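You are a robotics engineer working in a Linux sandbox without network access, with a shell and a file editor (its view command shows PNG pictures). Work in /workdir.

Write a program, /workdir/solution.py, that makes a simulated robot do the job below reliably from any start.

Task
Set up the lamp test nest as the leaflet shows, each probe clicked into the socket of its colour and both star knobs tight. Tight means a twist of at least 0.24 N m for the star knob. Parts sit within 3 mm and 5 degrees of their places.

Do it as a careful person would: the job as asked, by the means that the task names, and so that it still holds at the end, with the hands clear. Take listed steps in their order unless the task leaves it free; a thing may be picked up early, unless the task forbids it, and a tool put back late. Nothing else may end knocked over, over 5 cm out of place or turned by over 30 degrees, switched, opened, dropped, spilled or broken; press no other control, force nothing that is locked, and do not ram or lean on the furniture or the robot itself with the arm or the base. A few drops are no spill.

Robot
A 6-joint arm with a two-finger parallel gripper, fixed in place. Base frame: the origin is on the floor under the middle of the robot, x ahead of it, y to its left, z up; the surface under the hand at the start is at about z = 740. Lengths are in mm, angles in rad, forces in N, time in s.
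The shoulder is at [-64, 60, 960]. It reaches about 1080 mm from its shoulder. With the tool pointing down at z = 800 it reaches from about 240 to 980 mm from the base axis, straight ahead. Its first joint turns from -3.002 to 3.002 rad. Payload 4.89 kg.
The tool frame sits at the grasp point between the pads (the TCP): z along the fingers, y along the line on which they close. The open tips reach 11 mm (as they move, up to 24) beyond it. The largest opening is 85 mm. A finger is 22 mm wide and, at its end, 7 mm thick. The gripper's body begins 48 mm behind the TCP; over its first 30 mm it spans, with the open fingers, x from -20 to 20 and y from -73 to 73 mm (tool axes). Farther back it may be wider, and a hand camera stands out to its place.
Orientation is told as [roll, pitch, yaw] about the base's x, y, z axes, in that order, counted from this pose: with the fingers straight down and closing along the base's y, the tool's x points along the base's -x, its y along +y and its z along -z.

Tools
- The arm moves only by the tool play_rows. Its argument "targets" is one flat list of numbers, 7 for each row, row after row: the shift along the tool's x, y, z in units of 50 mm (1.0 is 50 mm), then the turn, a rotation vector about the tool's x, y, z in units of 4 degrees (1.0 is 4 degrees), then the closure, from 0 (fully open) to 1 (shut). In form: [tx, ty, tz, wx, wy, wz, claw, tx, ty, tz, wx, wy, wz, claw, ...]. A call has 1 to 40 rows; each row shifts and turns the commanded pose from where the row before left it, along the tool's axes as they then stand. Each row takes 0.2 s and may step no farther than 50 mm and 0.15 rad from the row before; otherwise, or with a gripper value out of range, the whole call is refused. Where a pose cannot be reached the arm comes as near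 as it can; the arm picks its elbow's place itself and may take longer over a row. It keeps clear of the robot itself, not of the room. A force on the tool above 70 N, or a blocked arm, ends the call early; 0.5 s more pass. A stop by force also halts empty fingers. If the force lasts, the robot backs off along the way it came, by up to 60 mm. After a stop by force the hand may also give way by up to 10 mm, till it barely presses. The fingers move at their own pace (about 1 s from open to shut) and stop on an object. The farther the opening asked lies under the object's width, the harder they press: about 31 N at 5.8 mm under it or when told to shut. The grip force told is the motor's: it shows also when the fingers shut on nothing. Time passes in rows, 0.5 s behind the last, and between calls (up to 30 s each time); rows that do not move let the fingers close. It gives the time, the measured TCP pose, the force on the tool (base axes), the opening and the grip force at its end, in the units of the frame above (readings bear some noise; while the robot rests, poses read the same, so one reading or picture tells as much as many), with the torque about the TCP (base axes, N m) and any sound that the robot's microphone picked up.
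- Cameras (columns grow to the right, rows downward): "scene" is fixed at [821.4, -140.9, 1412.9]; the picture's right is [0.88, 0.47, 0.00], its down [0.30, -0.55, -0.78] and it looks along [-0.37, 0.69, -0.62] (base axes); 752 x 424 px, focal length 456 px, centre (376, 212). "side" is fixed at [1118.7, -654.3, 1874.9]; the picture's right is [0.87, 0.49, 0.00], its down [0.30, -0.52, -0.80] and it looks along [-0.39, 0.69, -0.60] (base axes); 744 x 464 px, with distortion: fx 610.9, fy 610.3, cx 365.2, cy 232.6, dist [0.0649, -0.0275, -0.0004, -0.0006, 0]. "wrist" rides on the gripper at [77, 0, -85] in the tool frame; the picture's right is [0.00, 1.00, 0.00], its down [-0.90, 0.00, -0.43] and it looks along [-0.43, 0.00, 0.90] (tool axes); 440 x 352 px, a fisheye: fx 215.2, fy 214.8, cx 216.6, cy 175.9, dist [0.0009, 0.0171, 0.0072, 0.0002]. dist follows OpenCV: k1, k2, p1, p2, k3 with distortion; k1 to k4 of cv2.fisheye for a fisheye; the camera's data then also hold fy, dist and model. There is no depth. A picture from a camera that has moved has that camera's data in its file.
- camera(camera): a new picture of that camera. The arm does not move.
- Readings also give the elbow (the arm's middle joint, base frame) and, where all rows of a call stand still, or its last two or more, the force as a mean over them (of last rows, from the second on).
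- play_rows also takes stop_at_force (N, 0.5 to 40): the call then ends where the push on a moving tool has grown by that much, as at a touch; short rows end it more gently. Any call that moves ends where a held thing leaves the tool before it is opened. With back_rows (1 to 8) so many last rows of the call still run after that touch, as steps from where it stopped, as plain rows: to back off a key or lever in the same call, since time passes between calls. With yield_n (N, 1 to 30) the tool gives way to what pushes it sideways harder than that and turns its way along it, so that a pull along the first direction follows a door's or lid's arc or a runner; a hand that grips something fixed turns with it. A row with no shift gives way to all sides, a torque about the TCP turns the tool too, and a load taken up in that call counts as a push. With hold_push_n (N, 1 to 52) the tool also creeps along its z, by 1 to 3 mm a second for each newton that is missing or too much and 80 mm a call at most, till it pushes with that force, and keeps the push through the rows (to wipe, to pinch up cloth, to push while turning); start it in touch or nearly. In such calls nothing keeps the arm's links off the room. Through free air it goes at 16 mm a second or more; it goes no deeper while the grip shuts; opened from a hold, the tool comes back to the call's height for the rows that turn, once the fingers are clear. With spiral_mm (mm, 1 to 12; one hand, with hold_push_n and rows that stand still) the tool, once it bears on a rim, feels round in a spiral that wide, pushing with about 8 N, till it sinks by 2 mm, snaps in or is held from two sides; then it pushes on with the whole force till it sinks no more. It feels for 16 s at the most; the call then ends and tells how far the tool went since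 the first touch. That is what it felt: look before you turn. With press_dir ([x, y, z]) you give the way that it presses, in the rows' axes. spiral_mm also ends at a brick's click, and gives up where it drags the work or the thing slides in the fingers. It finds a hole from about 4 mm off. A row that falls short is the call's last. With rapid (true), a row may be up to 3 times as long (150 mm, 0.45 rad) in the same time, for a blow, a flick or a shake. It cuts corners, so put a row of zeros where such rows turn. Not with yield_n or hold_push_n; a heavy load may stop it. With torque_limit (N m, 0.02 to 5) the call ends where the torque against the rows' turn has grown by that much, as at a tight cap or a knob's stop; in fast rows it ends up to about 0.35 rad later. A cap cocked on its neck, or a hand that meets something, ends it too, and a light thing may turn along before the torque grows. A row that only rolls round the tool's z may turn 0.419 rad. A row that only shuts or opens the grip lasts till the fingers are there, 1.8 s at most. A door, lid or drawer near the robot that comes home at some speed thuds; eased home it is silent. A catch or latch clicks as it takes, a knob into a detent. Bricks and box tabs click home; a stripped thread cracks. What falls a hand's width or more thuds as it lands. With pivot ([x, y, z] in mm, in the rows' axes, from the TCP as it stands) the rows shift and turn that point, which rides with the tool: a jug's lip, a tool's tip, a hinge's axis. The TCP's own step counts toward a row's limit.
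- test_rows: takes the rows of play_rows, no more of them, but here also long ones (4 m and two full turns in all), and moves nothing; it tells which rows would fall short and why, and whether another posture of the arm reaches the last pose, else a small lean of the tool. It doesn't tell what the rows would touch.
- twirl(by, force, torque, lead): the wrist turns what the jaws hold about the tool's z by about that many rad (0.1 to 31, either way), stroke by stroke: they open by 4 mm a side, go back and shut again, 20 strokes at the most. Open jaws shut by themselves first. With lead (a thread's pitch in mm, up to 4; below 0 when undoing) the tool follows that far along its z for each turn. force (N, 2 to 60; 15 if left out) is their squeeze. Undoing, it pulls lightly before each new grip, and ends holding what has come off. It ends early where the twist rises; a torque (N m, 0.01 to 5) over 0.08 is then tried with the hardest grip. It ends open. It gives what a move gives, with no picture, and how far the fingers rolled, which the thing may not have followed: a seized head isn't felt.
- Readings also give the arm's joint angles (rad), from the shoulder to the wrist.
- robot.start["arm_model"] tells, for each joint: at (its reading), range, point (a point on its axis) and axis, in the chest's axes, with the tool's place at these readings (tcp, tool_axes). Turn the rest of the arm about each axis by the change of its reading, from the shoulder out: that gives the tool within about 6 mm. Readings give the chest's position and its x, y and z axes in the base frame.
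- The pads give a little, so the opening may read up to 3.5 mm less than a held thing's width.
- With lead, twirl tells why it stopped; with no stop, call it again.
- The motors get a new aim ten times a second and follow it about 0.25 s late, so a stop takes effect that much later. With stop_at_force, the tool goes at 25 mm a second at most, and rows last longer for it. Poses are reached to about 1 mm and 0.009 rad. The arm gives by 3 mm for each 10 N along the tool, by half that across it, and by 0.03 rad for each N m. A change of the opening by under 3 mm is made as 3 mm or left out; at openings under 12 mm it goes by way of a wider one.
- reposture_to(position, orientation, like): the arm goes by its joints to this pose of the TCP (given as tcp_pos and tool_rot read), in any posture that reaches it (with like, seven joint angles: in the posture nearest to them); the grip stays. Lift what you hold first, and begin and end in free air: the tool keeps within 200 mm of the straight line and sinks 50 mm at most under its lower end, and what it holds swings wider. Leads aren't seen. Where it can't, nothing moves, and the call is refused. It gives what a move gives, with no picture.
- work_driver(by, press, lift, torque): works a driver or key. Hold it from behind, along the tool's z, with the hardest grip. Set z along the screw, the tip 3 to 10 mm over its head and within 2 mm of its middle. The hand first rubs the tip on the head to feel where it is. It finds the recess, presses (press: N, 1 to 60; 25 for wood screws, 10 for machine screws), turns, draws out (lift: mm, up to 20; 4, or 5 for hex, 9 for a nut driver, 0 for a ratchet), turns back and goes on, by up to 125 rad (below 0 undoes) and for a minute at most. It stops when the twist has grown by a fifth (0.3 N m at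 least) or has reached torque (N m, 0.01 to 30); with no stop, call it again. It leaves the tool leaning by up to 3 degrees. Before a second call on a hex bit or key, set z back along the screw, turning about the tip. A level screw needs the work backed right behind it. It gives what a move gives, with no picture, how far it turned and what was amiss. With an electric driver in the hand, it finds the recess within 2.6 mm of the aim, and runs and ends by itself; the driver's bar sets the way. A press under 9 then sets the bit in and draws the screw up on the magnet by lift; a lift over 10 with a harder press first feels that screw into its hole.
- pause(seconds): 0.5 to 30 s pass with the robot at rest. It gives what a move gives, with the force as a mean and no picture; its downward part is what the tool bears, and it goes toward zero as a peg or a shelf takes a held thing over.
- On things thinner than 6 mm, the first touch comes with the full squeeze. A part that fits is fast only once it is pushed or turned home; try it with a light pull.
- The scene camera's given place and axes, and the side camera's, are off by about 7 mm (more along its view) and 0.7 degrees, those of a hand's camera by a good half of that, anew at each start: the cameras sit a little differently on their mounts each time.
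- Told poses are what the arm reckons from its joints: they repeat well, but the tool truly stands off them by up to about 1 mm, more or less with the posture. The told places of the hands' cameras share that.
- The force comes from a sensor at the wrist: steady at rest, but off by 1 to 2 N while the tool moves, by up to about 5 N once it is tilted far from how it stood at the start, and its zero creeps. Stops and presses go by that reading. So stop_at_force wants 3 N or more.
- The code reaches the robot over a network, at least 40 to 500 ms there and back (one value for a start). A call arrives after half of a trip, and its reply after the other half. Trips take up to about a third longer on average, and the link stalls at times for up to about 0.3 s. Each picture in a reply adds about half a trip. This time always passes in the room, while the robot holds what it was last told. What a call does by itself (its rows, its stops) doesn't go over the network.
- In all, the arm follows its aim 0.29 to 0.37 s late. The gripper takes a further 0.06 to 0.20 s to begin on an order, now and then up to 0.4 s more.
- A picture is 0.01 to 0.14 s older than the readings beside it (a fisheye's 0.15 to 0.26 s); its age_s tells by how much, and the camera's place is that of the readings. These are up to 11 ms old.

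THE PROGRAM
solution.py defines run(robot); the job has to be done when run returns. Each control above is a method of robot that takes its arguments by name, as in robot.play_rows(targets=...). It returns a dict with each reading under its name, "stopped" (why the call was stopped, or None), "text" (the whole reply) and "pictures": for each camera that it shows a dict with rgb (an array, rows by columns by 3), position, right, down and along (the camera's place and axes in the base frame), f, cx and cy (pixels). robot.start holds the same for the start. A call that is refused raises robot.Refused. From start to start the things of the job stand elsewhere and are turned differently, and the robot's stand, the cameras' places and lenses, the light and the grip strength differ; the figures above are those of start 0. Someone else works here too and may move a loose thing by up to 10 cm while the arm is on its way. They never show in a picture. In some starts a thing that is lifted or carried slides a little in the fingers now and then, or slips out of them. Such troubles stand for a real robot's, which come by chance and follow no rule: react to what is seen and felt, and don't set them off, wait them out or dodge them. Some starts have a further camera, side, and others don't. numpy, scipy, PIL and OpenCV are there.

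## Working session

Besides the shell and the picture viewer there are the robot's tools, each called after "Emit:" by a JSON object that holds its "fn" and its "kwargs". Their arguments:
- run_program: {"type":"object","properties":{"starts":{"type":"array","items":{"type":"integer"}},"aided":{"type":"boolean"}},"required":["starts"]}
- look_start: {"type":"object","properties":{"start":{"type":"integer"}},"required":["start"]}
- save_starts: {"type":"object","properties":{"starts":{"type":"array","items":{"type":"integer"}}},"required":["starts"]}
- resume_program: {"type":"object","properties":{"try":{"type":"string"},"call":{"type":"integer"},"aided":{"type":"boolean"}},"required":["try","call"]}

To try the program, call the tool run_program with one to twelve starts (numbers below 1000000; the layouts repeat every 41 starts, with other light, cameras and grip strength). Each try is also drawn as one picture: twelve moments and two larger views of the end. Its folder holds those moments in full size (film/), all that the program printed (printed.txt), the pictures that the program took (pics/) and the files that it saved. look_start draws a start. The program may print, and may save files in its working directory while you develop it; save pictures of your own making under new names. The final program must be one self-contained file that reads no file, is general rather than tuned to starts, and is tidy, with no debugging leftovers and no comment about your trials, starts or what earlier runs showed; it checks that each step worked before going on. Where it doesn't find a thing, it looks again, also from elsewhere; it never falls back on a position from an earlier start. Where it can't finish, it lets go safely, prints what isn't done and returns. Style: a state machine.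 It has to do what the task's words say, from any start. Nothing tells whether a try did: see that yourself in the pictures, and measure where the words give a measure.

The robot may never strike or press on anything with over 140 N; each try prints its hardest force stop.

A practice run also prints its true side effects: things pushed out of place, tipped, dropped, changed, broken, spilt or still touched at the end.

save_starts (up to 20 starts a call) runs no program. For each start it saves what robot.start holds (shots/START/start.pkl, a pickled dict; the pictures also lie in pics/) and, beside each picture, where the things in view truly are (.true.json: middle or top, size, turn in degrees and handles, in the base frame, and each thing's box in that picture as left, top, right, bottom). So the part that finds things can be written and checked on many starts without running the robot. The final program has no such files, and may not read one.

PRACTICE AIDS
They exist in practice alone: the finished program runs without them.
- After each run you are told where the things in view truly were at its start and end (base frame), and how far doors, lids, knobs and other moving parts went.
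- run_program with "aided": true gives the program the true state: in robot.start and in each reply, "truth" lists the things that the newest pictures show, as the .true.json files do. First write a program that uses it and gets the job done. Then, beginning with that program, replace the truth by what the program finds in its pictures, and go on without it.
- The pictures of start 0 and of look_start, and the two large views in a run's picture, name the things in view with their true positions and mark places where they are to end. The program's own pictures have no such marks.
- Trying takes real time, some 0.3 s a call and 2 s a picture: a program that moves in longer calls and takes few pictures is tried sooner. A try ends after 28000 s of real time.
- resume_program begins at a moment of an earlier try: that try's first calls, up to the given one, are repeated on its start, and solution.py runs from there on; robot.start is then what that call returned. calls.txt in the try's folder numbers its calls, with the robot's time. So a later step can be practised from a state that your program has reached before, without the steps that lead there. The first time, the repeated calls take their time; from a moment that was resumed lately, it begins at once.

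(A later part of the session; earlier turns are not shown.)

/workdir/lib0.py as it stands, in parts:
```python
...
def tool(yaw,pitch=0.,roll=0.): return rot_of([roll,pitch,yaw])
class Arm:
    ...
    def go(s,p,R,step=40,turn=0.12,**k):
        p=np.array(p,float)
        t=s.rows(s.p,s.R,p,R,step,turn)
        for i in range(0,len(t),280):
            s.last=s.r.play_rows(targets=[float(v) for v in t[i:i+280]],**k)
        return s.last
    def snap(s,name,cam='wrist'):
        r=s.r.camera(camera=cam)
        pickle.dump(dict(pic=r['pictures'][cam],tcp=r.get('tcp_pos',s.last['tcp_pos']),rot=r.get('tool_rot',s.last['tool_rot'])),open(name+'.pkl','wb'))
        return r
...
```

View /workdir/v/a.png

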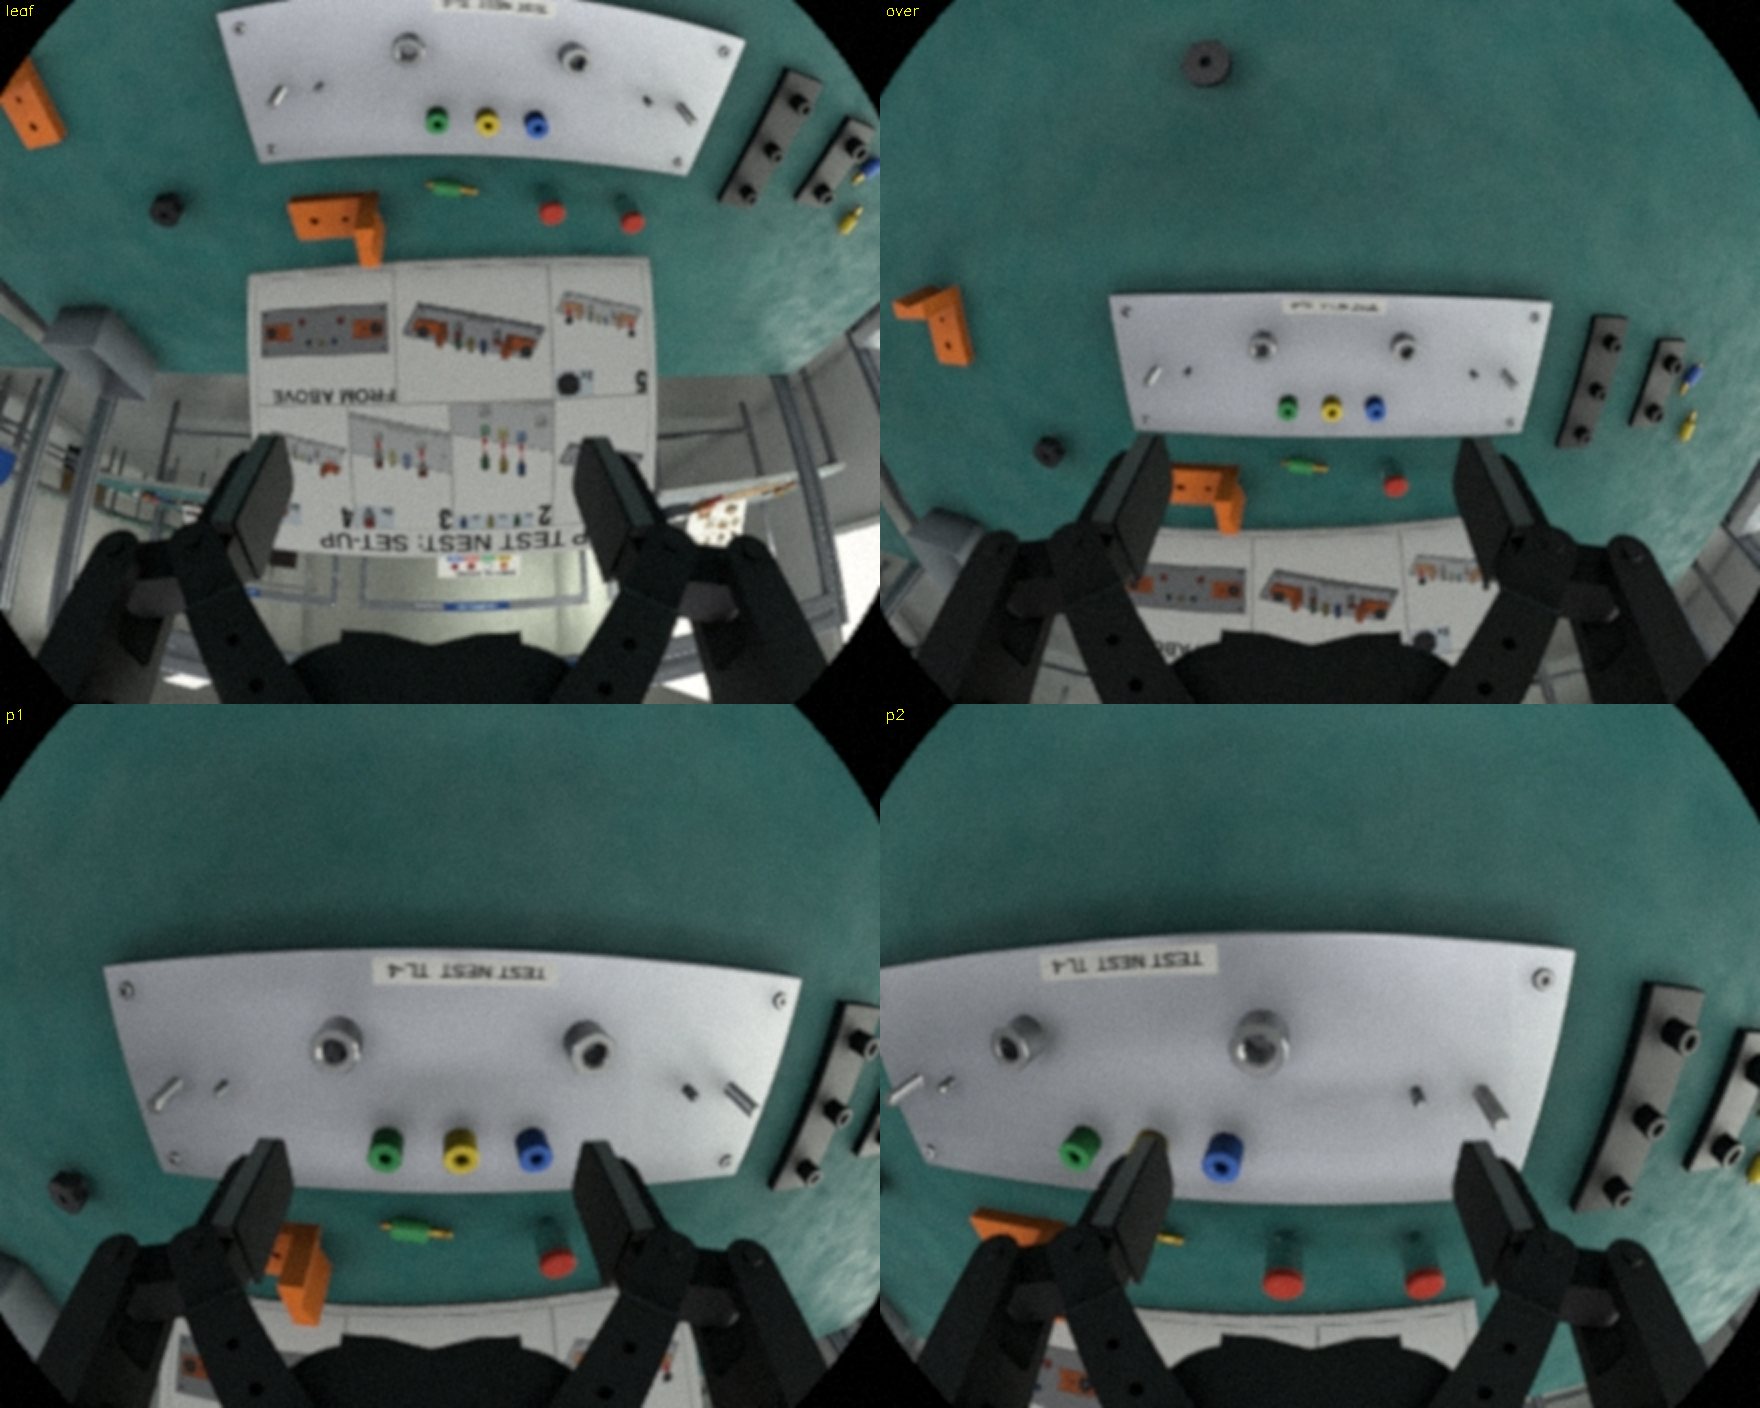

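View /workdir/v/b.png

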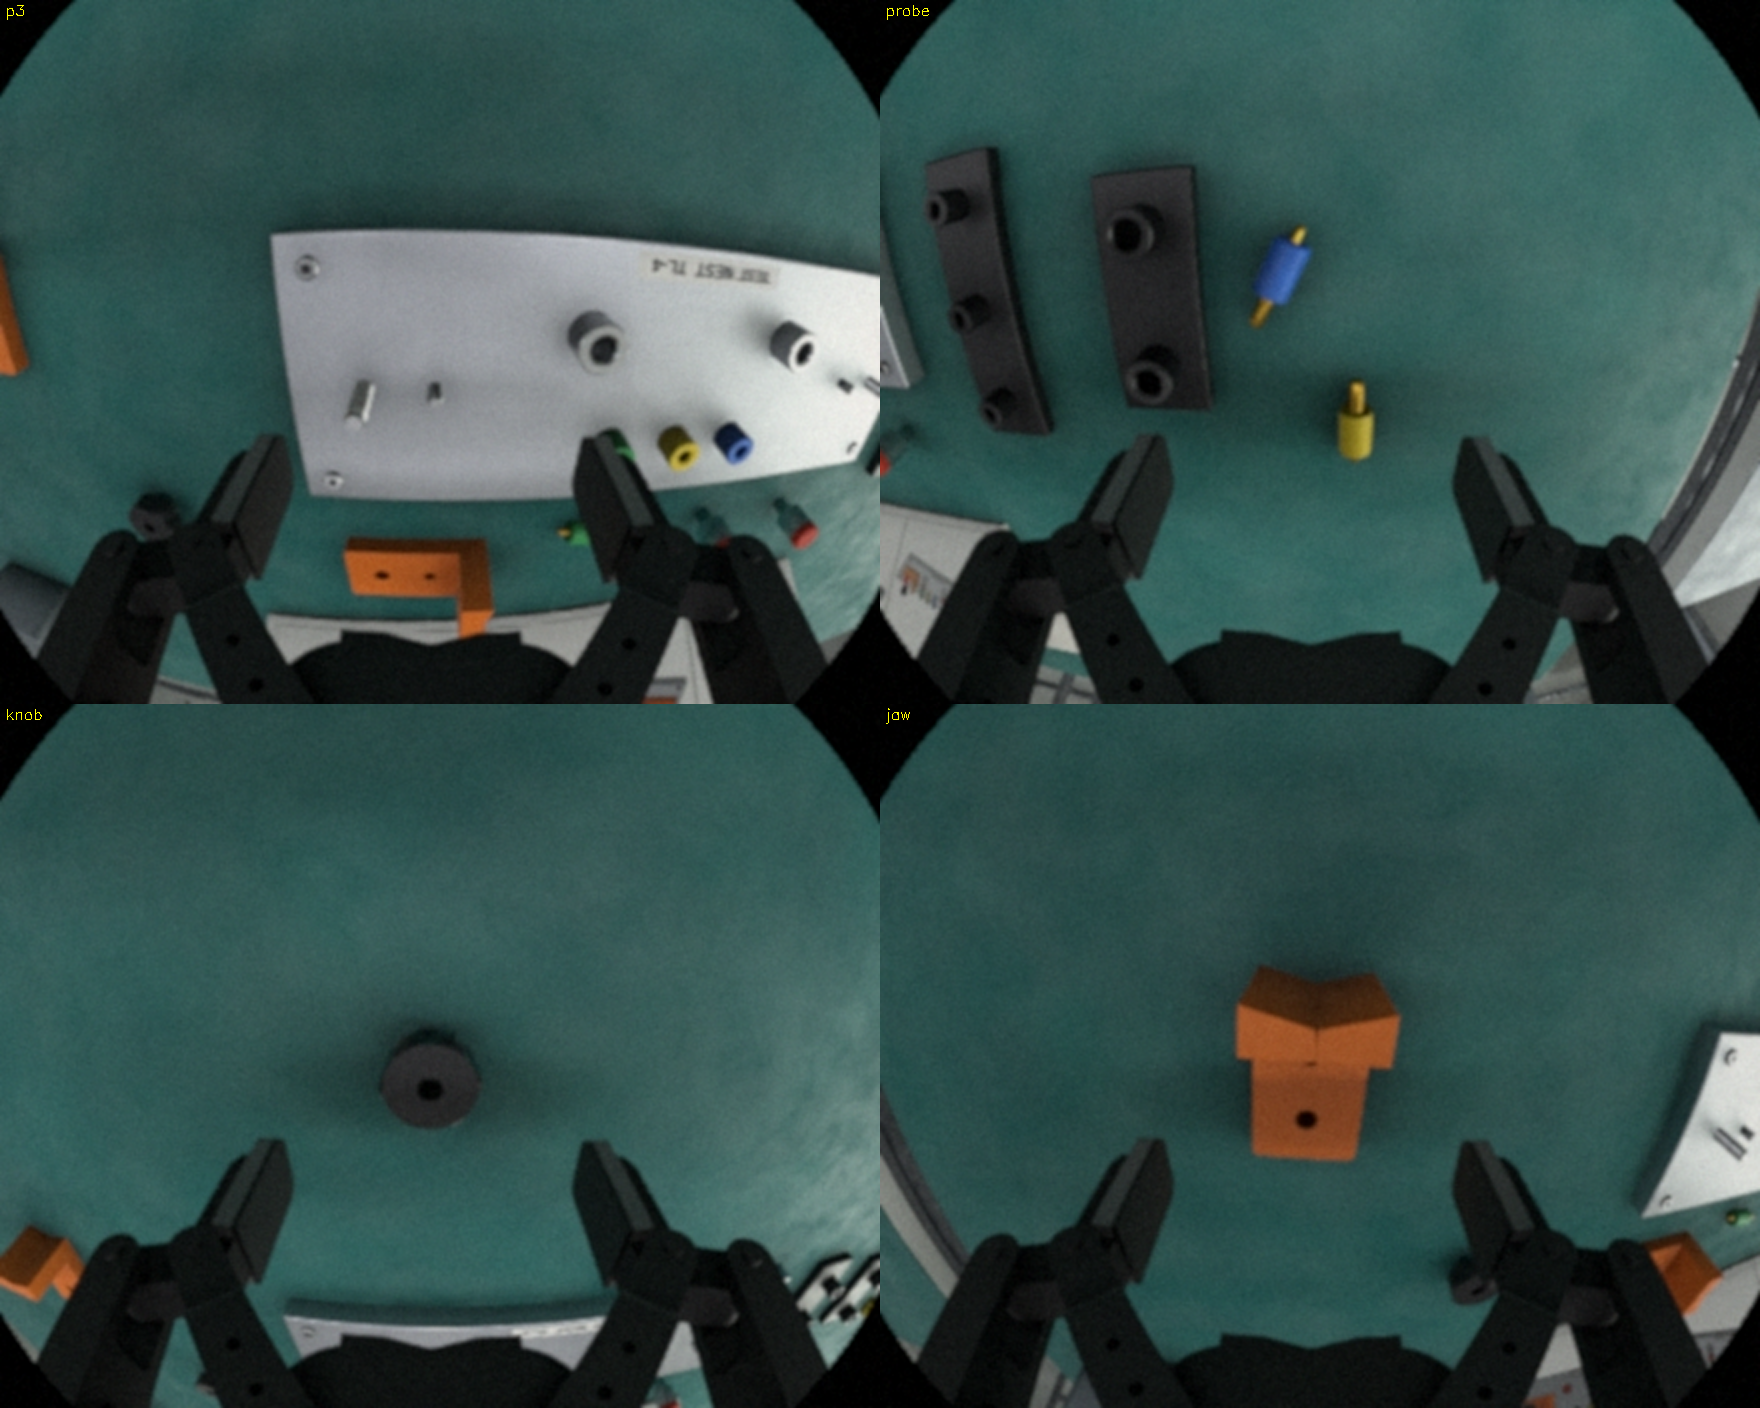

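```bash
cd /workdir; cat > solution.py <<'E'
import sys; sys.path.insert(0,'/workdir')
from lib0 import *
def run(robot):
    a=Arm(robot)
    def look(name,target,dist,yaw,pitch=0.,roll=0.,up=0):
        R=tool(np.radians(yaw),np.radians(pitch),np.radians(roll))
        cam=R@np.array([77,0,-85.]); al=R@np.array([-.43,0,.9])
        p=np.array(target)-al*dist-cam
        if up:
            a.go([*a.p[:2],up],a.R); a.go([*p[:2],up],R)
        r=a.go(p,R); r=a.last=robot.pause(seconds=0.5)
        print(name,p.round(1),r['tcp_pos'],r['tool_rot'],r['joint angles'],r['stopped'],r['force'])
        a.snap(name)
    C=np.array([487,582,755.]); u=np.array([.716,-.698,0]); v=np.array([.698,.716,0])
    k=0
    for yaw,pitch,roll,d in [(45,25,0,230),(45,0,0,230),(45,-25,0,200),(90,15,0,240),(135,15,0,240),(135,-10,0,220),(45,0,25,220),(45,0,-25,220),(0,15,0,240),(-45,15,0,240),(-45,-10,0,220)]:
        look('c%02d'%k,C,d,yaw,pitch,roll); k+=1
    for du in (-130,0,130):
        for pitch,d in ((25,165),(-20,140)):
            look('c%02d'%k,C+u*du,d,45,pitch); k+=1
    for i,du in enumerate((-120,0,120)):
        look('l%d'%i,np.array([680,745,900.])+u*du,170,45,-35,up=1000)
    look('l3',np.array([640,700,830.])-u*140,190,45,-30)
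    look('l4',np.array([640,700,830.])+u*80,190,45,-30)
    look('k0',(397,347,750),150,45,25,up=950)
    look('k1',(397,347,750),140,45,-40)
    look('j0',(734,274,760),180,45,25,up=950)
    look('j1',(734,274,760),170,-45,-35)
    look('j2',(734,274,760),190,-45,25)
    look('j3',(734,274,760),170,45,-35)
    look('s0',(500,703,760),160,45,-15,up=950)
    look('g0',(582,621,747),165,45,-10)
    look('r0',(300,790,750),200,45,-10,up=950)
    look('r1',(300,790,750),200,135,10)
E
```

```text
(no output)
```

Emit:
{"fn": "run_program", "kwargs": {"starts": [0]}}

```text
start 0: the program ran to its end; ended at 142 s after 110 calls; force stops 0; side effects: none; picture: runs/007_start0/film.png
truly, at the start (base frame, mm): rest post middle [526.0, 677.0, 759.0], turned -70.0 degrees; nest jaw middle [734.0, 274.0, 765.0], turned -139.0 degrees; rest post middle [477.0, 730.0, 759.0], turned 6.0 degrees; nest jaw middle [673.0, 572.0, 765.0], turned 136.0 degrees; blue test probe middle [232.0, 847.0, 747.0], turned 19.0 degrees; yellow test probe middle [255.0, 914.0, 747.0], turned -133.0 degrees; green test probe middle [582.0, 621.0, 747.0], turned 125.0 degrees; star knob middle [397.0, 347.0, 751.0], turned 18.0 degrees; star knob middle [762.0, 437.0, 751.0], turned 2.0 degrees
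truly, at the end (base frame, mm): rest post middle [526.0, 677.0, 759.0], turned -70.0 degrees; nest jaw middle [734.0, 274.0, 765.0], turned -139.0 degrees; rest post middle [477.0, 730.0, 759.0], turned 6.0 degrees; nest jaw middle [673.0, 572.0, 765.0], turned 136.0 degrees; blue test probe middle [232.0, 847.0, 747.0], turned 19.0 degrees; yellow test probe middle [255.0, 914.0, 747.0], turned -133.0 degrees; green test probe middle [582.0, 621.0, 747.0], turned 125.0 degrees; star knob middle [397.0, 347.0, 751.0], turned 18.0 degrees; star knob middle [762.0, 437.0, 751.0], turned 2.0 degrees; post rack middle [272.0, 817.0, 752.0], turned -45.0 degrees; probe rack middle [336.0, 753.0, 752.0], turned -45.0 degrees; leaflet middle [711.0, 757.0, 873.0], turned -41.0 degrees
, 0.2]
c14 [488.2 583.2 799.3] [488.2, 583.3, 799.2] [-0.005, -0.352, 0.789] [0.749, 0.698, 0.0, 1.719, 2.77, 1.562, -0.038] None [-0.3, -0.5, -0.2]
c15 [602.9 514.1 810. ] [602.6, 514.2, 810.4] [-0.002, 0.434, 0.784] [0.604, 1.049, 0.0, 0.78, 1.401, 1.648, -0.164] None [0.2, 1.0, 0.2]
c16 [581.3 492.5 799.3] [581.3, 492.5, 798.8] [0.0, -0.346, 0.784] [0.541, 0.686, 0.0, 1.74, 2.761, 1.489, -0.229] None [-0.5, -0.5, -0.3]
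l0 [568.8 803.4 957.9] [568.7, 803.9, 958.2] [-0.007, -0.614, 0.796] [0.88, 0.951, 0.0, 0.899, 2.463, 1.627, 0.068] None [-0.4, -0.8, 0.1]
l1 [654.7 719.7 957.9] [655.1, 719.5, 958.6] [0.003, -0.609, 0.78] [0.728, 0.894, 0.0, 1.004, 2.506, 1.538, -0.044] None [-0.4, -1.3, -0.2]
l2 [740.6 635.9 957.9] [741.2, 635.1, 957.3] [-0.009, -0.607, 0.787] [0.578, 0.885, 0.0, 1.021, 2.505, 1.461, -0.173] None [-0.6, -0.8, -0.1]
l3 [506.5 764.4 902.1] [507.6, 764.1, 902.9] [0.004, -0.523, 0.785] [0.904, 0.853, 0.0, 1.183, 2.559, 1.627, 0.103] None [-0.7, -1.0, -0.3]
l4 [664.  610.9 902.1] [663.1, 611.6, 902.2] [0.002, -0.523, 0.785] [0.611, 0.785, 0.0, 1.316, 2.618, 1.48, -0.152] None [-0.4, -0.7, -0.2]
k0 [420. 370. 790.] [419.3, 368.9, 789.9] [0.0, 0.443, 0.784] [0.578, 0.565, 0.0, 1.759, 1.89, 1.66, -0.187] None [0.2, 0.8, 0.1]
k1 [387.5 337.5 792.2] [387.7, 337.5, 792.3] [0.002, -0.697, 0.78] [0.37, 0.616, 0.0, 2.627, 3.897, 1.311, -0.323] None [-0.3, -1.0, -0.1]
j0 [756.8 296.8 830. ] [757.0, 297.0, 829.7] [0.0, 0.436, 0.78] [0.29, 1.045, 0.0, 0.745, 1.401, 1.772, -0.45] None [0.2, 0.6, 0.0]
j1 [708.7 299.3 817.9] [708.0, 299.1, 817.7] [0.005, -0.612, -0.782] [0.426, 0.754, 0.0, 1.607, 2.611, 2.138, 1.134] None [-0.7, -0.8, 0.1]
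j2 [756.7 251.3 839.9] [757.4, 251.8, 839.2] [-0.005, 0.429, -0.791] [0.061, 0.855, 0.0, 1.107, 1.665, 1.257, 0.803] None [0.5, 0.5, -0.3]
j3 [708.7 248.7 817.9] [708.4, 248.1, 818.5] [0.003, -0.612, 0.785] [0.028, 0.639, 0.0, 1.932, 3.04, 1.162, -0.66] None [-0.6, -0.4, 0.1]
s0 [494.8 697.8 819.1] [494.6, 698.1, 820.3] [0.005, -0.267, 0.79] [0.853, 0.857, 0.0, 1.283, 2.407, 1.583, 0.061] None [-0.6, -0.4, -0.3]
g0 [578.4 617.4 810.6] [578.3, 617.4, 810.4] [0.0, -0.169, 0.785] [0.702, 0.859, 0.0, 1.265, 2.292, 1.557, -0.082] None [-0.8, -0.1, -0.3]
r0 [282.1 772.1 842. ] [281.7, 772.5, 842.1] [0.007, -0.174, 0.782] [1.14, 0.82, 0.0, 1.244, 2.231, 1.625, 0.353] None [-0.1, -0.1, -0.3]
r1 [294.6 795.4 845.1] [294.6, 795.7, 845.3] [0.002, 0.178, 2.356] [1.169, 1.012, 0.0, 0.805, 1.747, 1.735, -1.182] None [-0.6, -0.6, 0.0]
```

```bash
cd /workdir; R=runs/007_start0; python3 - <<'E'
import pickle,cv2,numpy as np
R='runs/007_start0/'
L=lambda n:pickle.load(open(R+n+'.pkl','rb'))['pic']['rgb'][:,:,::-1]
ims=[cv2.resize(L(n)[::-1,::-1][90:352,40:400],None,fx=2.2,fy=2.2,interpolation=cv2.INTER_CUBIC) for n in ('l0','l1','l3','l4')]
cv2.imwrite('v/a.png',np.vstack([np.hstack(ims[:2]),np.hstack(ims[2:])]))
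ims=[cv2.resize(np.uint8(255*(L(n)[111:241,152:282]/255.)**.7),None,fx=3,fy=3,interpolation=cv2.INTER_CUBIC) for n in ('k0','k1','j0','j1','j2','j3','s0','g0')]
cv2.imwrite('v/b.png',np.vstack([np.hstack(ims[:4]),np.hstack(ims[4:])]))
E
```

```text
(no output)
```

View /workdir/v/a.png

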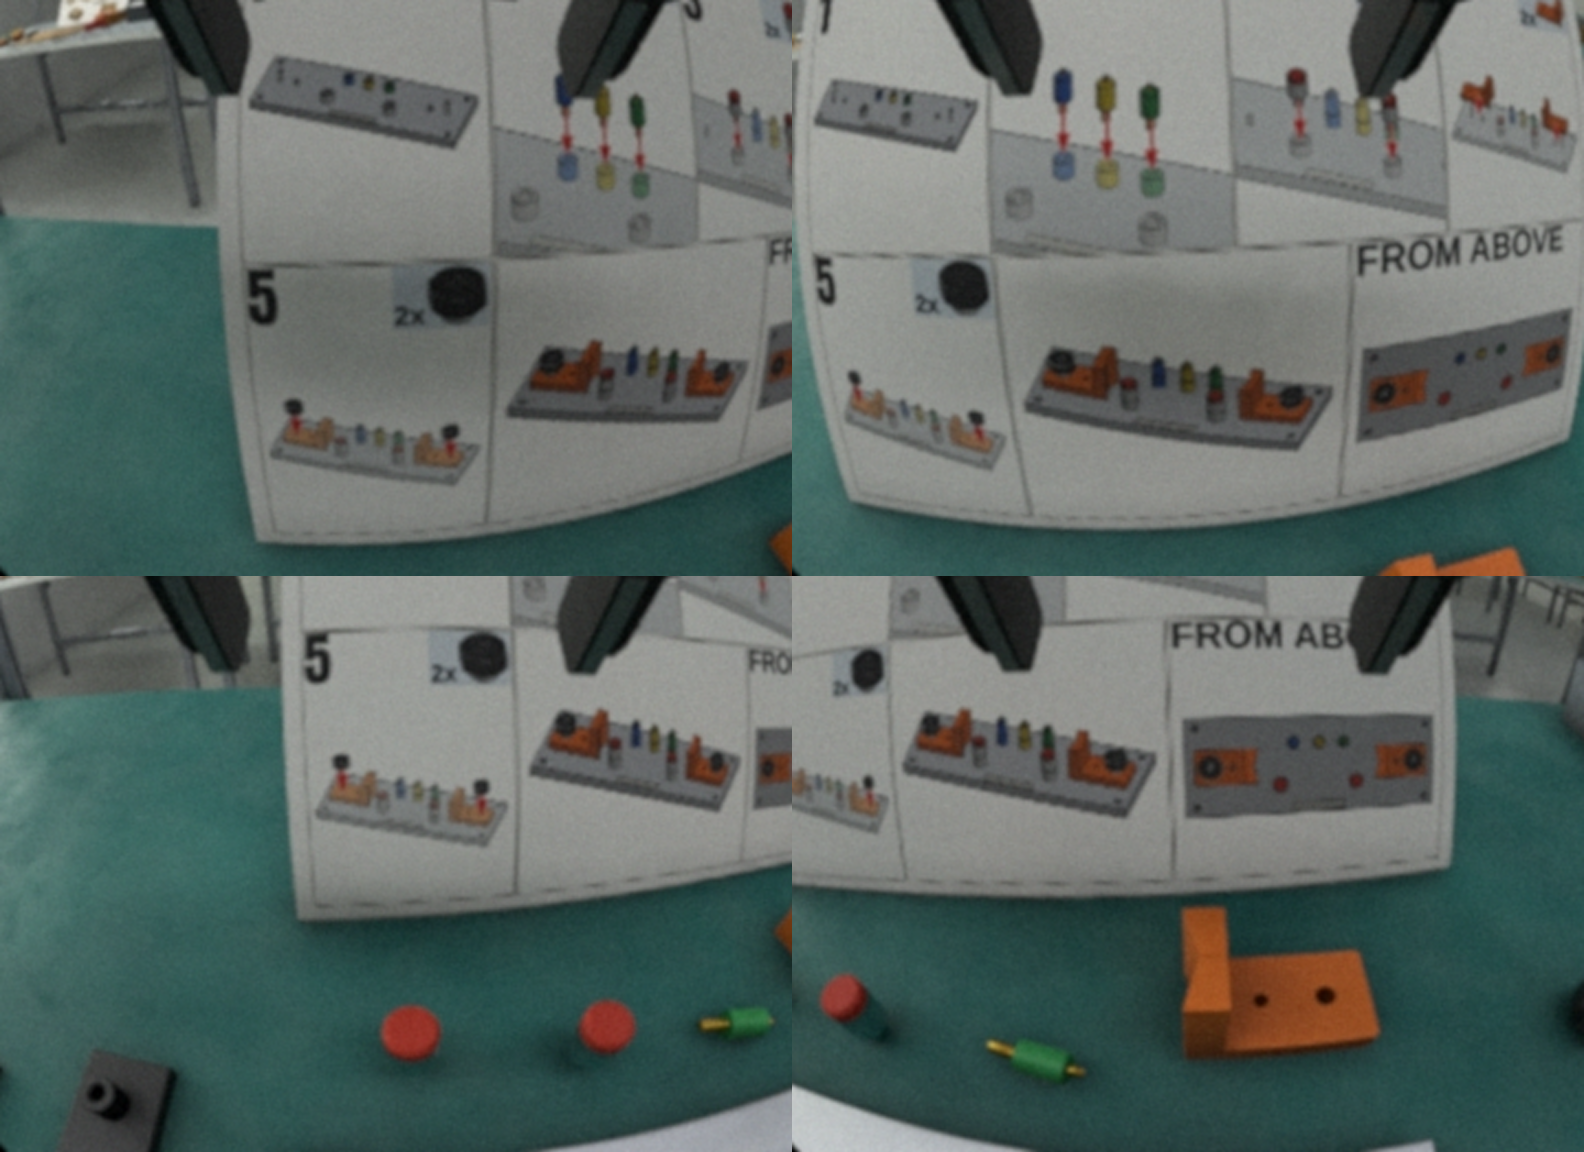

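View /workdir/v/b.png

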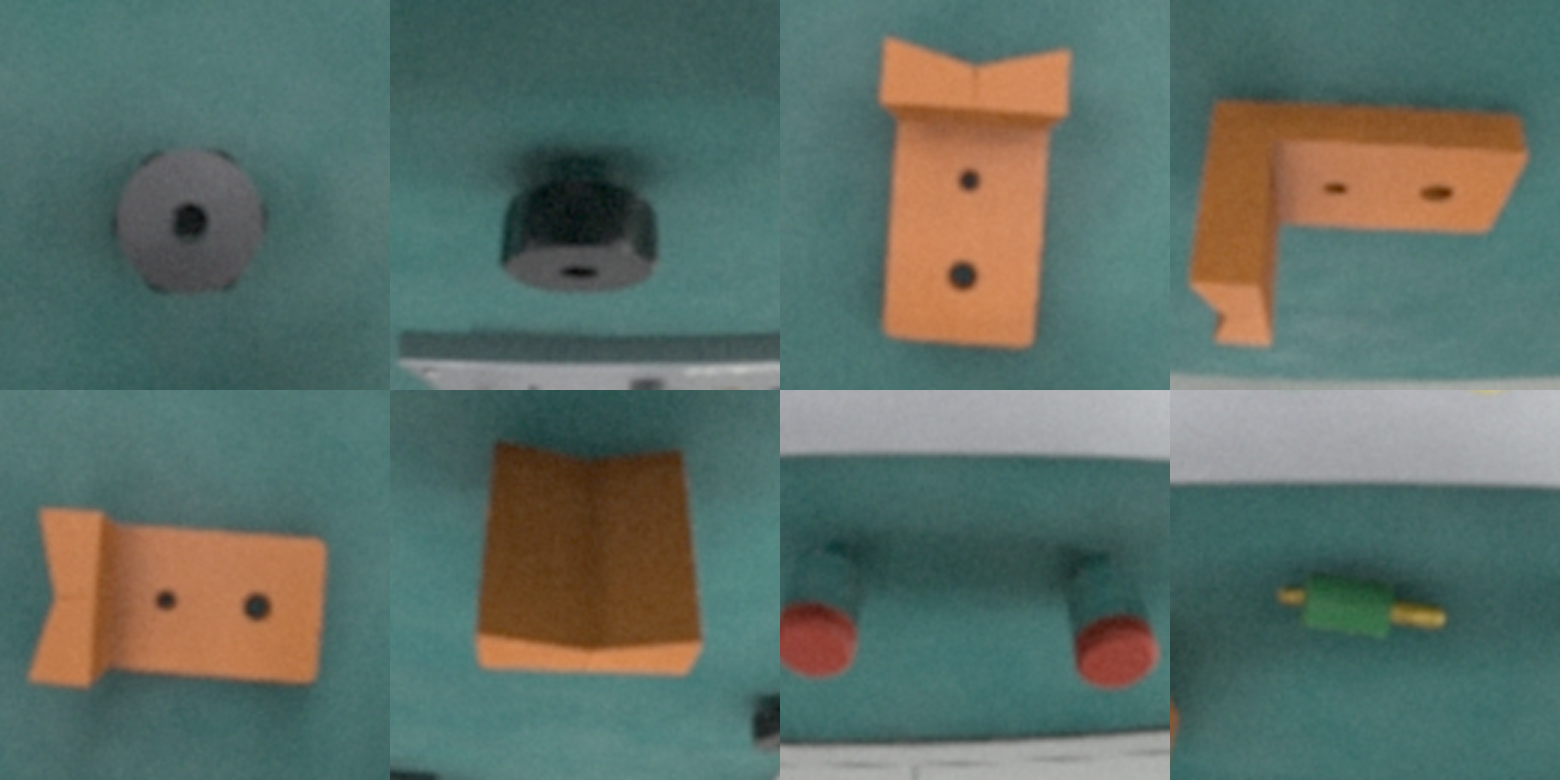

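```bash
cd /workdir; cat > ba.py <<'E'
import numpy as np,cv2,pickle,glob
from scipy.spatial.transform import Rotation as Rot
from scipy.optimize import least_squares
from scipy.ndimage import map_coordinates
def axes(p):
    A=np.array([p['right'],p['down'],p['along']]).T
    U,_,V=np.linalg.svd(A); return U@V
def proj(p,P,d=np.zeros(6),e=np.zeros(6),k=np.zeros(4)):
    A=axes(p);o=np.array(p['position'])+A@d[:3]+e[:3];A=Rot.from_rotvec(e[3:]).as_matrix()@A@Rot.from_rotvec(d[3:]).as_matrix()
    q=(P-o)@A; r=np.hypot(q[:,0],q[:,1])+1e-9; t=np.arctan2(r,q[:,2]); D=p['dist']
    td=t*(1+(D[0]+k[3])*t**2+D[1]*t**4+D[2]*t**6+D[3]*t**8)
    return np.c_[(p['f']+k[0])*td*q[:,0]/r+p['cx']+k[1],(p['fy']+k[0])*td*q[:,1]/r+p['cy']+k[2]]
def outline(L,W,n=60):
    s=np.linspace(-.47,.47,n);t=np.linspace(-.45,.45,n//2);P=[];N=[]
    for g in(-1,1):
        P+=[np.c_[s*L,0*s+g*W/2,0*s],np.c_[0*t+g*L/2,t*W,0*t]];N+=[np.tile([0,g,0],(n,1)),np.tile([g,0,0],(n//2,1))]
    return np.vstack(P),np.vstack(N)*1.
def place(x,P): return P@Rot.from_euler('z',x[3]).as_matrix().T+x[:3]
if __name__=='__main__':
    pics=[pickle.load(open(f,'rb'))['pic'] for f in sorted(glob.glob('runs/007_start0/c*.pkl'))]
    n=len(pics)
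    x=np.r_[487,582,752,np.radians(-45),345,125,np.zeros(6),np.zeros(4),np.zeros(6*n)]
    for it,rng in enumerate((14,8,4,3,3,3)):
        obs=[]
        for i,p in enumerate(pics):
            P,N=outline(x[4],x[5]);e=x[16+6*i:22+6*i];f=lambda Q:proj(p,place(x,Q),x[6:12],e,x[12:16])
            a=f(P);T=np.cross(N,[0,0,1]);t=f(P+T)-a;nn=np.c_[t[:,1],-t[:,0]];nn/=np.linalg.norm(nn,axis=1)[:,None];nn*=np.sign(((f(P+N)-a)*nn).sum(1))[:,None]
            s=np.arange(-rng,rng+.01,.25);q=a[:,None]+s[None,:,None]*nn[:,None]
            im=cv2.GaussianBlur(p['rgb'][:,:,0].astype(np.float32),(0,0),.8)
            v=map_coordinates(im,[q[...,1],q[...,0]],order=3,mode='nearest');g=-np.gradient(v,axis=1)*4
            k=g[:,1:-1].argmax(1)+1;j=np.arange(len(k));o=s[k]+.25*.5*(g[j,k-1]-g[j,k+1])/(g[j,k-1]-2*g[j,k]+g[j,k+1]-1e-9)
            ok=(g[j,k]>12)&(abs(o)<rng-.3)&(a[:,0]>8)&(a[:,0]<432)&(a[:,1]>8)&(a[:,1]<215)&(np.hypot(a[:,0]-216,a[:,1]-176)<215)
            obs.append((ok,(a+o[:,None]*nn)[ok],nn[ok]))
        free=np.r_[np.arange(12)] if it<4 else np.r_[np.arange(12),np.arange(16,len(x))] if it<5 else np.arange(len(x))
        def res(y,pr=False):
            z=x.copy();z[free]=y;P,_=outline(z[4],z[5]);P=place(z,P);r=[]
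            for i,(p,(ok,m,nn)) in enumerate(zip(pics,obs)):
                r.append(((proj(p,P[ok],z[6:12],z[16+6*i:22+6*i],z[12:16])-m)*nn).sum(1))
            if pr: print(np.round([np.median(abs(a)) for a in r],2))
            return np.r_[np.concatenate(r),(z[16:].reshape(-1,6)/[.5,.5,.5,.001,.001,.001]).ravel()*.15]
        x[free]=least_squares(res,x[free],loss='soft_l1',f_scale=.3,x_scale='jac',max_nfev=15).x
        print(x[:6].round(3),x[6:9].round(2),np.degrees(x[9:12]).round(2),x[12:16].round(3));res(x[free],True)
        if it==4: np.save('x0.npy',x); print((x[16:].reshape(-1,6)*[1,1,1,57,57,57]).round(2))
E
python3 ba.py
```

```text
[494.791 567.849 756.007  -0.786 349.815 124.763] [-4.43 -2.41 -3.33] [ 0.4   0.93 -0.05] [0. 0. 0. 0.]
[0.15 0.28 0.39 0.27 0.25 0.46 0.47 0.3  0.26 0.22 0.59 0.46 0.42 0.15
 0.44 0.09 0.47]
[496.379 566.018 756.125  -0.785 344.154 123.464] [-0.81 -2.65 -1.51] [ 0.41  0.15 -0.33] [0. 0. 0. 0.]
[0.12 0.2  0.31 0.08 0.22 0.08 0.58 0.22 0.22 0.15 0.21 0.53 0.29 0.06
 0.18 0.1  0.14]
[496.447 565.979 756.121  -0.785 343.468 123.222] [-0.58 -2.79 -1.11] [ 0.37  0.09 -0.34] [0. 0. 0. 0.]
[0.13 0.23 0.34 0.07 0.18 0.08 0.61 0.23 0.22 0.12 0.23 0.49 0.22 0.06
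 0.14 0.12 0.12]
[496.447 565.98  756.119  -0.785 343.471 123.224] [-0.57 -2.79 -1.11] [ 0.37  0.09 -0.34] [0. 0. 0. 0.]
[0.13 0.24 0.33 0.07 0.18 0.08 0.61 0.23 0.22 0.12 0.23 0.5  0.21 0.06
 0.15 0.12 0.13]
[496.133 565.999 756.424  -0.786 343.89  123.208] [ 0.14 -1.94 -1.51] [ 0.61 -0.03 -0.34] [0. 0. 0. 0.]
[0.05 0.05 0.1  0.05 0.06 0.06 0.05 0.05 0.05 0.06 0.11 0.08 0.08 0.05
 0.05 0.05 0.09]
[[ 0.08  0.4   0.05 -0.01  0.06 -0.01]
 [ 0.2   0.26 -0.09  0.01  0.01 -0.02]
 [ 0.73  0.04  0.13 -0.07  0.13  0.01]
 [-0.37  0.38 -0.18  0.01 -0.   -0.01]
 [-0.4  -0.02 -0.09  0.09  0.08  0.05]
 [ 0.11  0.1  -0.17  0.12  0.1   0.06]
 [ 0.27  0.05  0.58  0.03  0.01 -0.15]
 [ 0.31 -0.5  -0.75  0.04  0.01  0.11]
 [ 0.27  0.38 -0.07 -0.04  0.05  0.  ]
 [-0.02  0.09  0.23 -0.09  0.07 -0.01]
 [-0.4   0.12  0.13 -0.07  0.05 -0.07]
 [-0.29 -0.22  0.13  0.02  0.11 -0.01]
 [-0.12 -0.07 -0.42 -0.03  0.02  0.01]
 [-0.    0.07  0.19 -0.01  0.07 -0.  ]
 [ 0.08 -0.29 -0.06 -0.01  0.02 -0.  ]
 [-0.17 -0.35  0.19 -0.    0.01  0.  ]
 [-0.19 -0.5   0.11 -0.   -0.01 -0.01]]
[496.137 566.002 756.416  -0.786 343.941 123.25 ] [ 0.14 -1.94 -1.56] [ 0.64 -0.04 -0.34] [-0.052 -0.031 -0.133  0.001]
[0.05 0.06 0.09 0.05 0.06 0.06 0.05 0.05 0.06 0.07 0.11 0.08 0.06 0.04
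 0.05 0.05 0.08]
```

```bash
cd /workdir; cat > m1.py <<'E'
from ba import *
pics=[pickle.load(open(f,'rb'))['pic'] for f in sorted(glob.glob('runs/007_start0/c*.pkl'))]
x=np.load('x0.npy')
def pr(i,P): return proj(pics[i],place(x,P),x[6:12],x[16+6*i:22+6*i])
def samp(i,P,shape):
    q=pr(i,P).astype(np.float32).reshape(shape+(2,))
    return cv2.remap(pics[i]['rgb'][:,:,::-1].copy(),q[...,0],q[...,1],cv2.INTER_CUBIC)
if __name__=='__main__':
    s=4;u=np.arange(-185,185,1/s);v=np.arange(70,-70,-1/s);U,V=np.meshgrid(u,v);out=[]
    for z in (0,15):
        P=np.c_[U.ravel(),V.ravel(),0*U.ravel()+z]
        im=np.median([samp(i,P,U.shape) for i in (0,1,3,4,6,7,8,9,13)],axis=0).astype(np.uint8)
        for a in range(-180,181,10): cv2.line(im,((a+185)*s,0),((a+185)*s,8 if a%50 else 20),(0,0,255))
        for a in range(-60,61,10): cv2.line(im,(0,(70-a)*s),(8 if a%50 else 20,(70-a)*s),(0,0,255))
        out.append(im)
    im=np.hstack([cv2.resize(np.uint8(255*(pics[i]['rgb'][205:300,90:160,::-1]/255.)**.6),None,fx=5,fy=5,interpolation=cv2.INTER_CUBIC) for i in (11,13,15,12)])
    out.append(np.pad(im,((0,0),(0,out[0].shape[1]-im.shape[1]),(0,0))))
    cv2.imwrite('v/a.png',np.vstack(out))
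E
python3 m1.py
```

```text
(no output)
```

View /workdir/v/a.png

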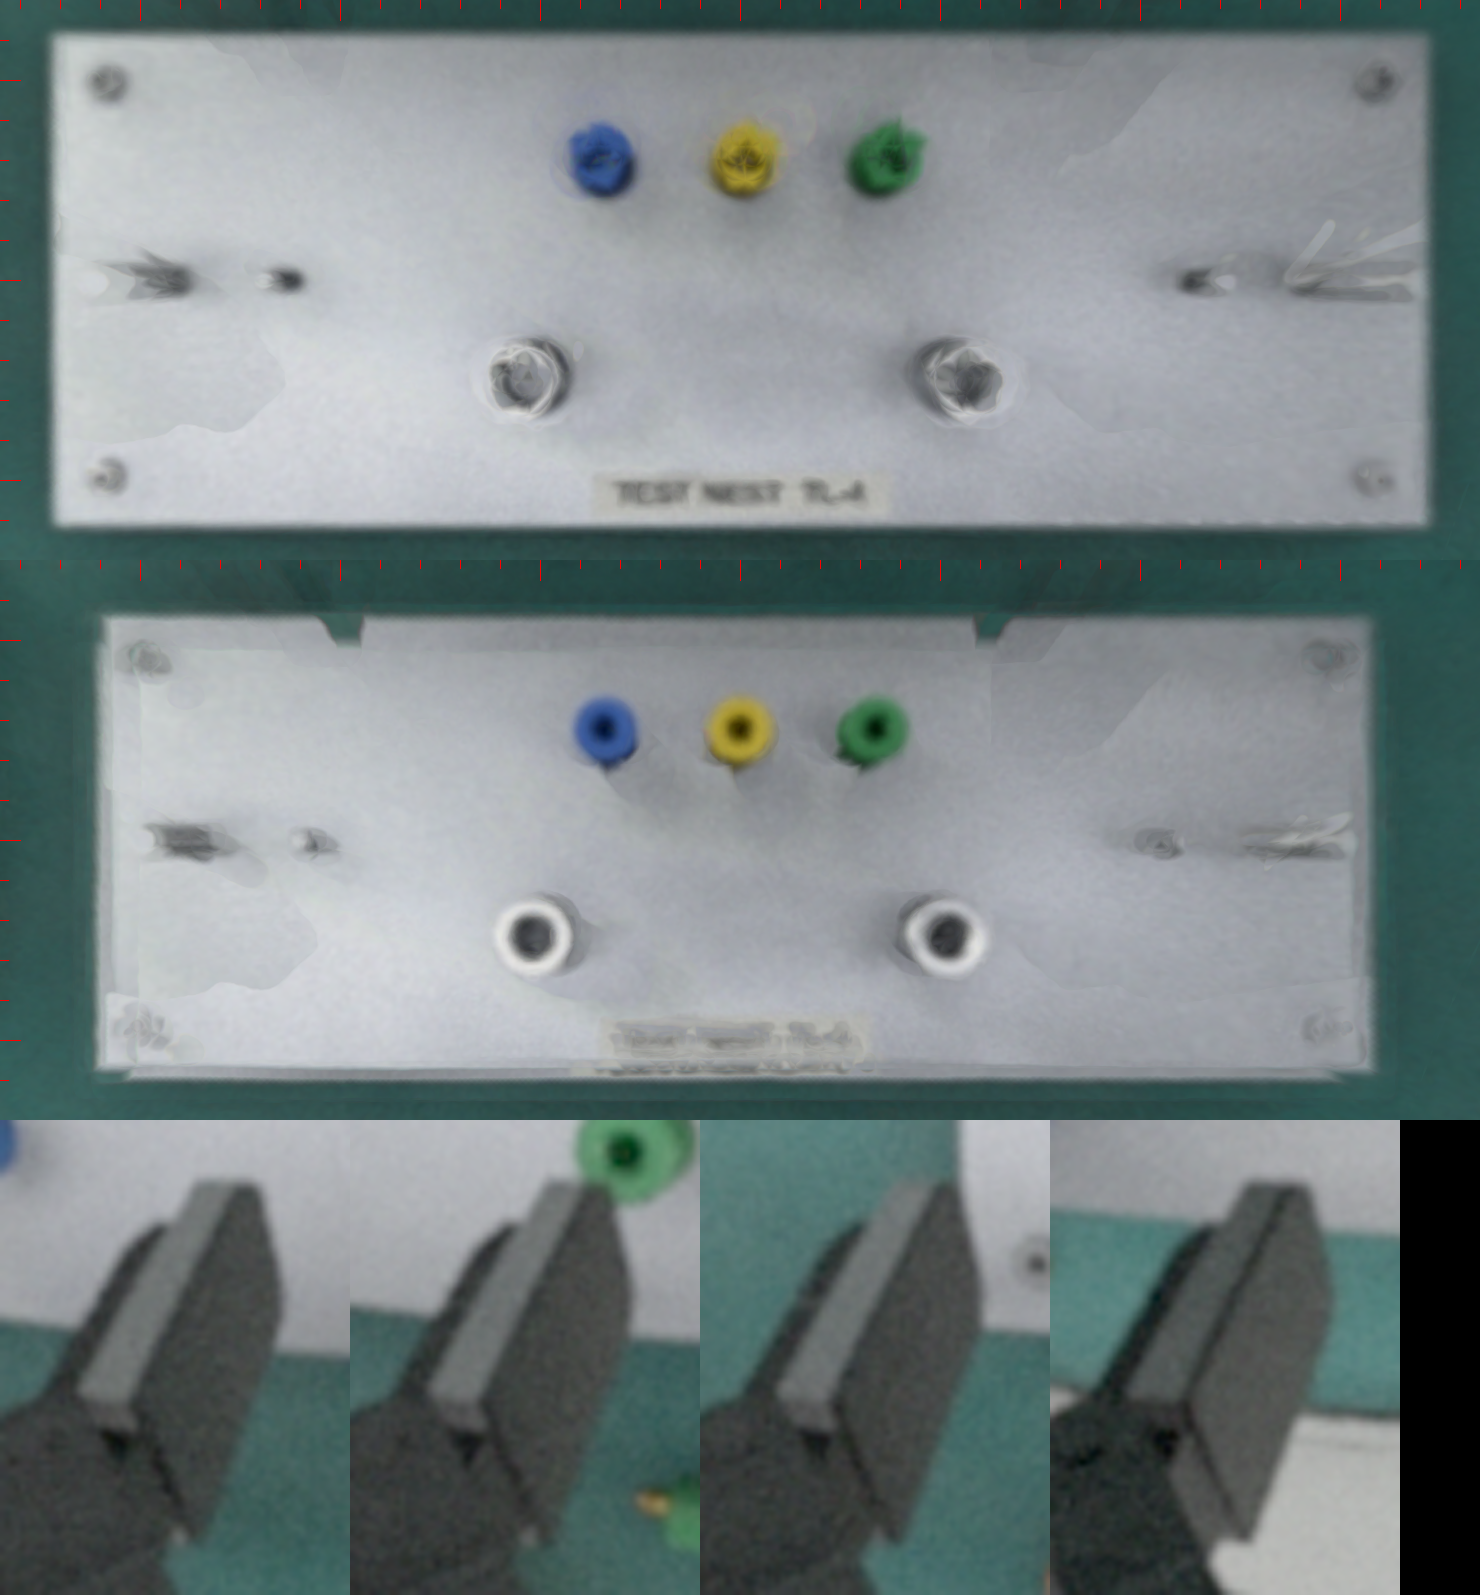

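```bash
cd /workdir; cat > m2.py <<'E'
from m1 import *
def hole(P0,r,sign=1):
    P=np.array(P0,float)
    for it in range(4):
        obs=[]
        for i in range(len(pics)):
            a=pr(i,P[None])[0]
            if not(15<a[0]<425 and 15<a[1]<212): continue
            g=np.arange(-r*1.5,r*1.5+.01,.25);U,V=np.meshgrid(g,g);Q=np.c_[U.ravel(),V.ravel(),0*U.ravel()]+P
            im=samp(i,Q,U.shape).astype(float).max(2);m=np.hypot(U,V)<r*1.5
            th=(np.percentile(im[m],5)+np.percentile(im[m],80))/2;w=(im<th)*m
            obs.append((i,pr(i,(P+[(w*U).sum()/w.sum(),(w*V).sum()/w.sum(),0])[None])[0],np.sqrt(w.sum()/16/np.pi)*2))
        s=least_squares(lambda P:np.concatenate([pr(i,P[None])[0]-a for i,a,_ in obs]),P,loss='soft_l1',f_scale=.2);P=s.x
    print(P.round(2),len(obs),np.median(abs(s.fun)).round(2),'d',np.median([o[2] for o in obs]).round(2))
for u in(-34,0,34): hole((u,28,15),3)
for u in(-52,52): hole((u,-24,15),5.3)
# side views of studs: vertical plane v=0
out=[]
for sg in(-1,1):
  row=[]
  for i in ((2,12,11,5,10) if sg<0 else (2,16,15,5,10)):
    s=5;u=sg*125+np.arange(-30,30,1/s);z=np.arange(45,-8,-1/s);U,Z=np.meshgrid(u,z)
    im=samp(i,np.c_[U.ravel(),0*U.ravel(),Z.ravel()],U.shape)
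    for a in (110,138): cv2.line(im,(int((sg*a-u[0])*s),0),(int((sg*a-u[0])*s),400),(0,0,255))
    for a in (0,10,20,30): cv2.line(im,(0,(45-a)*s),(300,(45-a)*s),(255,0,0))
    row.append(im)
  out.append(np.hstack(row))
cv2.imwrite('v/a.png',np.vstack(out))
E
python3 m2.py
```

```text
[-34.07  28.08  14.55] 13 0.1 d 5.12
[-0.05 28.06 14.48] 14 0.15 d 5.17
[33.85 28.17 14.49] 11 0.16 d 5.12
[-52.22 -24.14  14.73] 14 0.26 d 10.25
[ 51.84 -24.09  15.  ] 13 0.15 d 10.6
```

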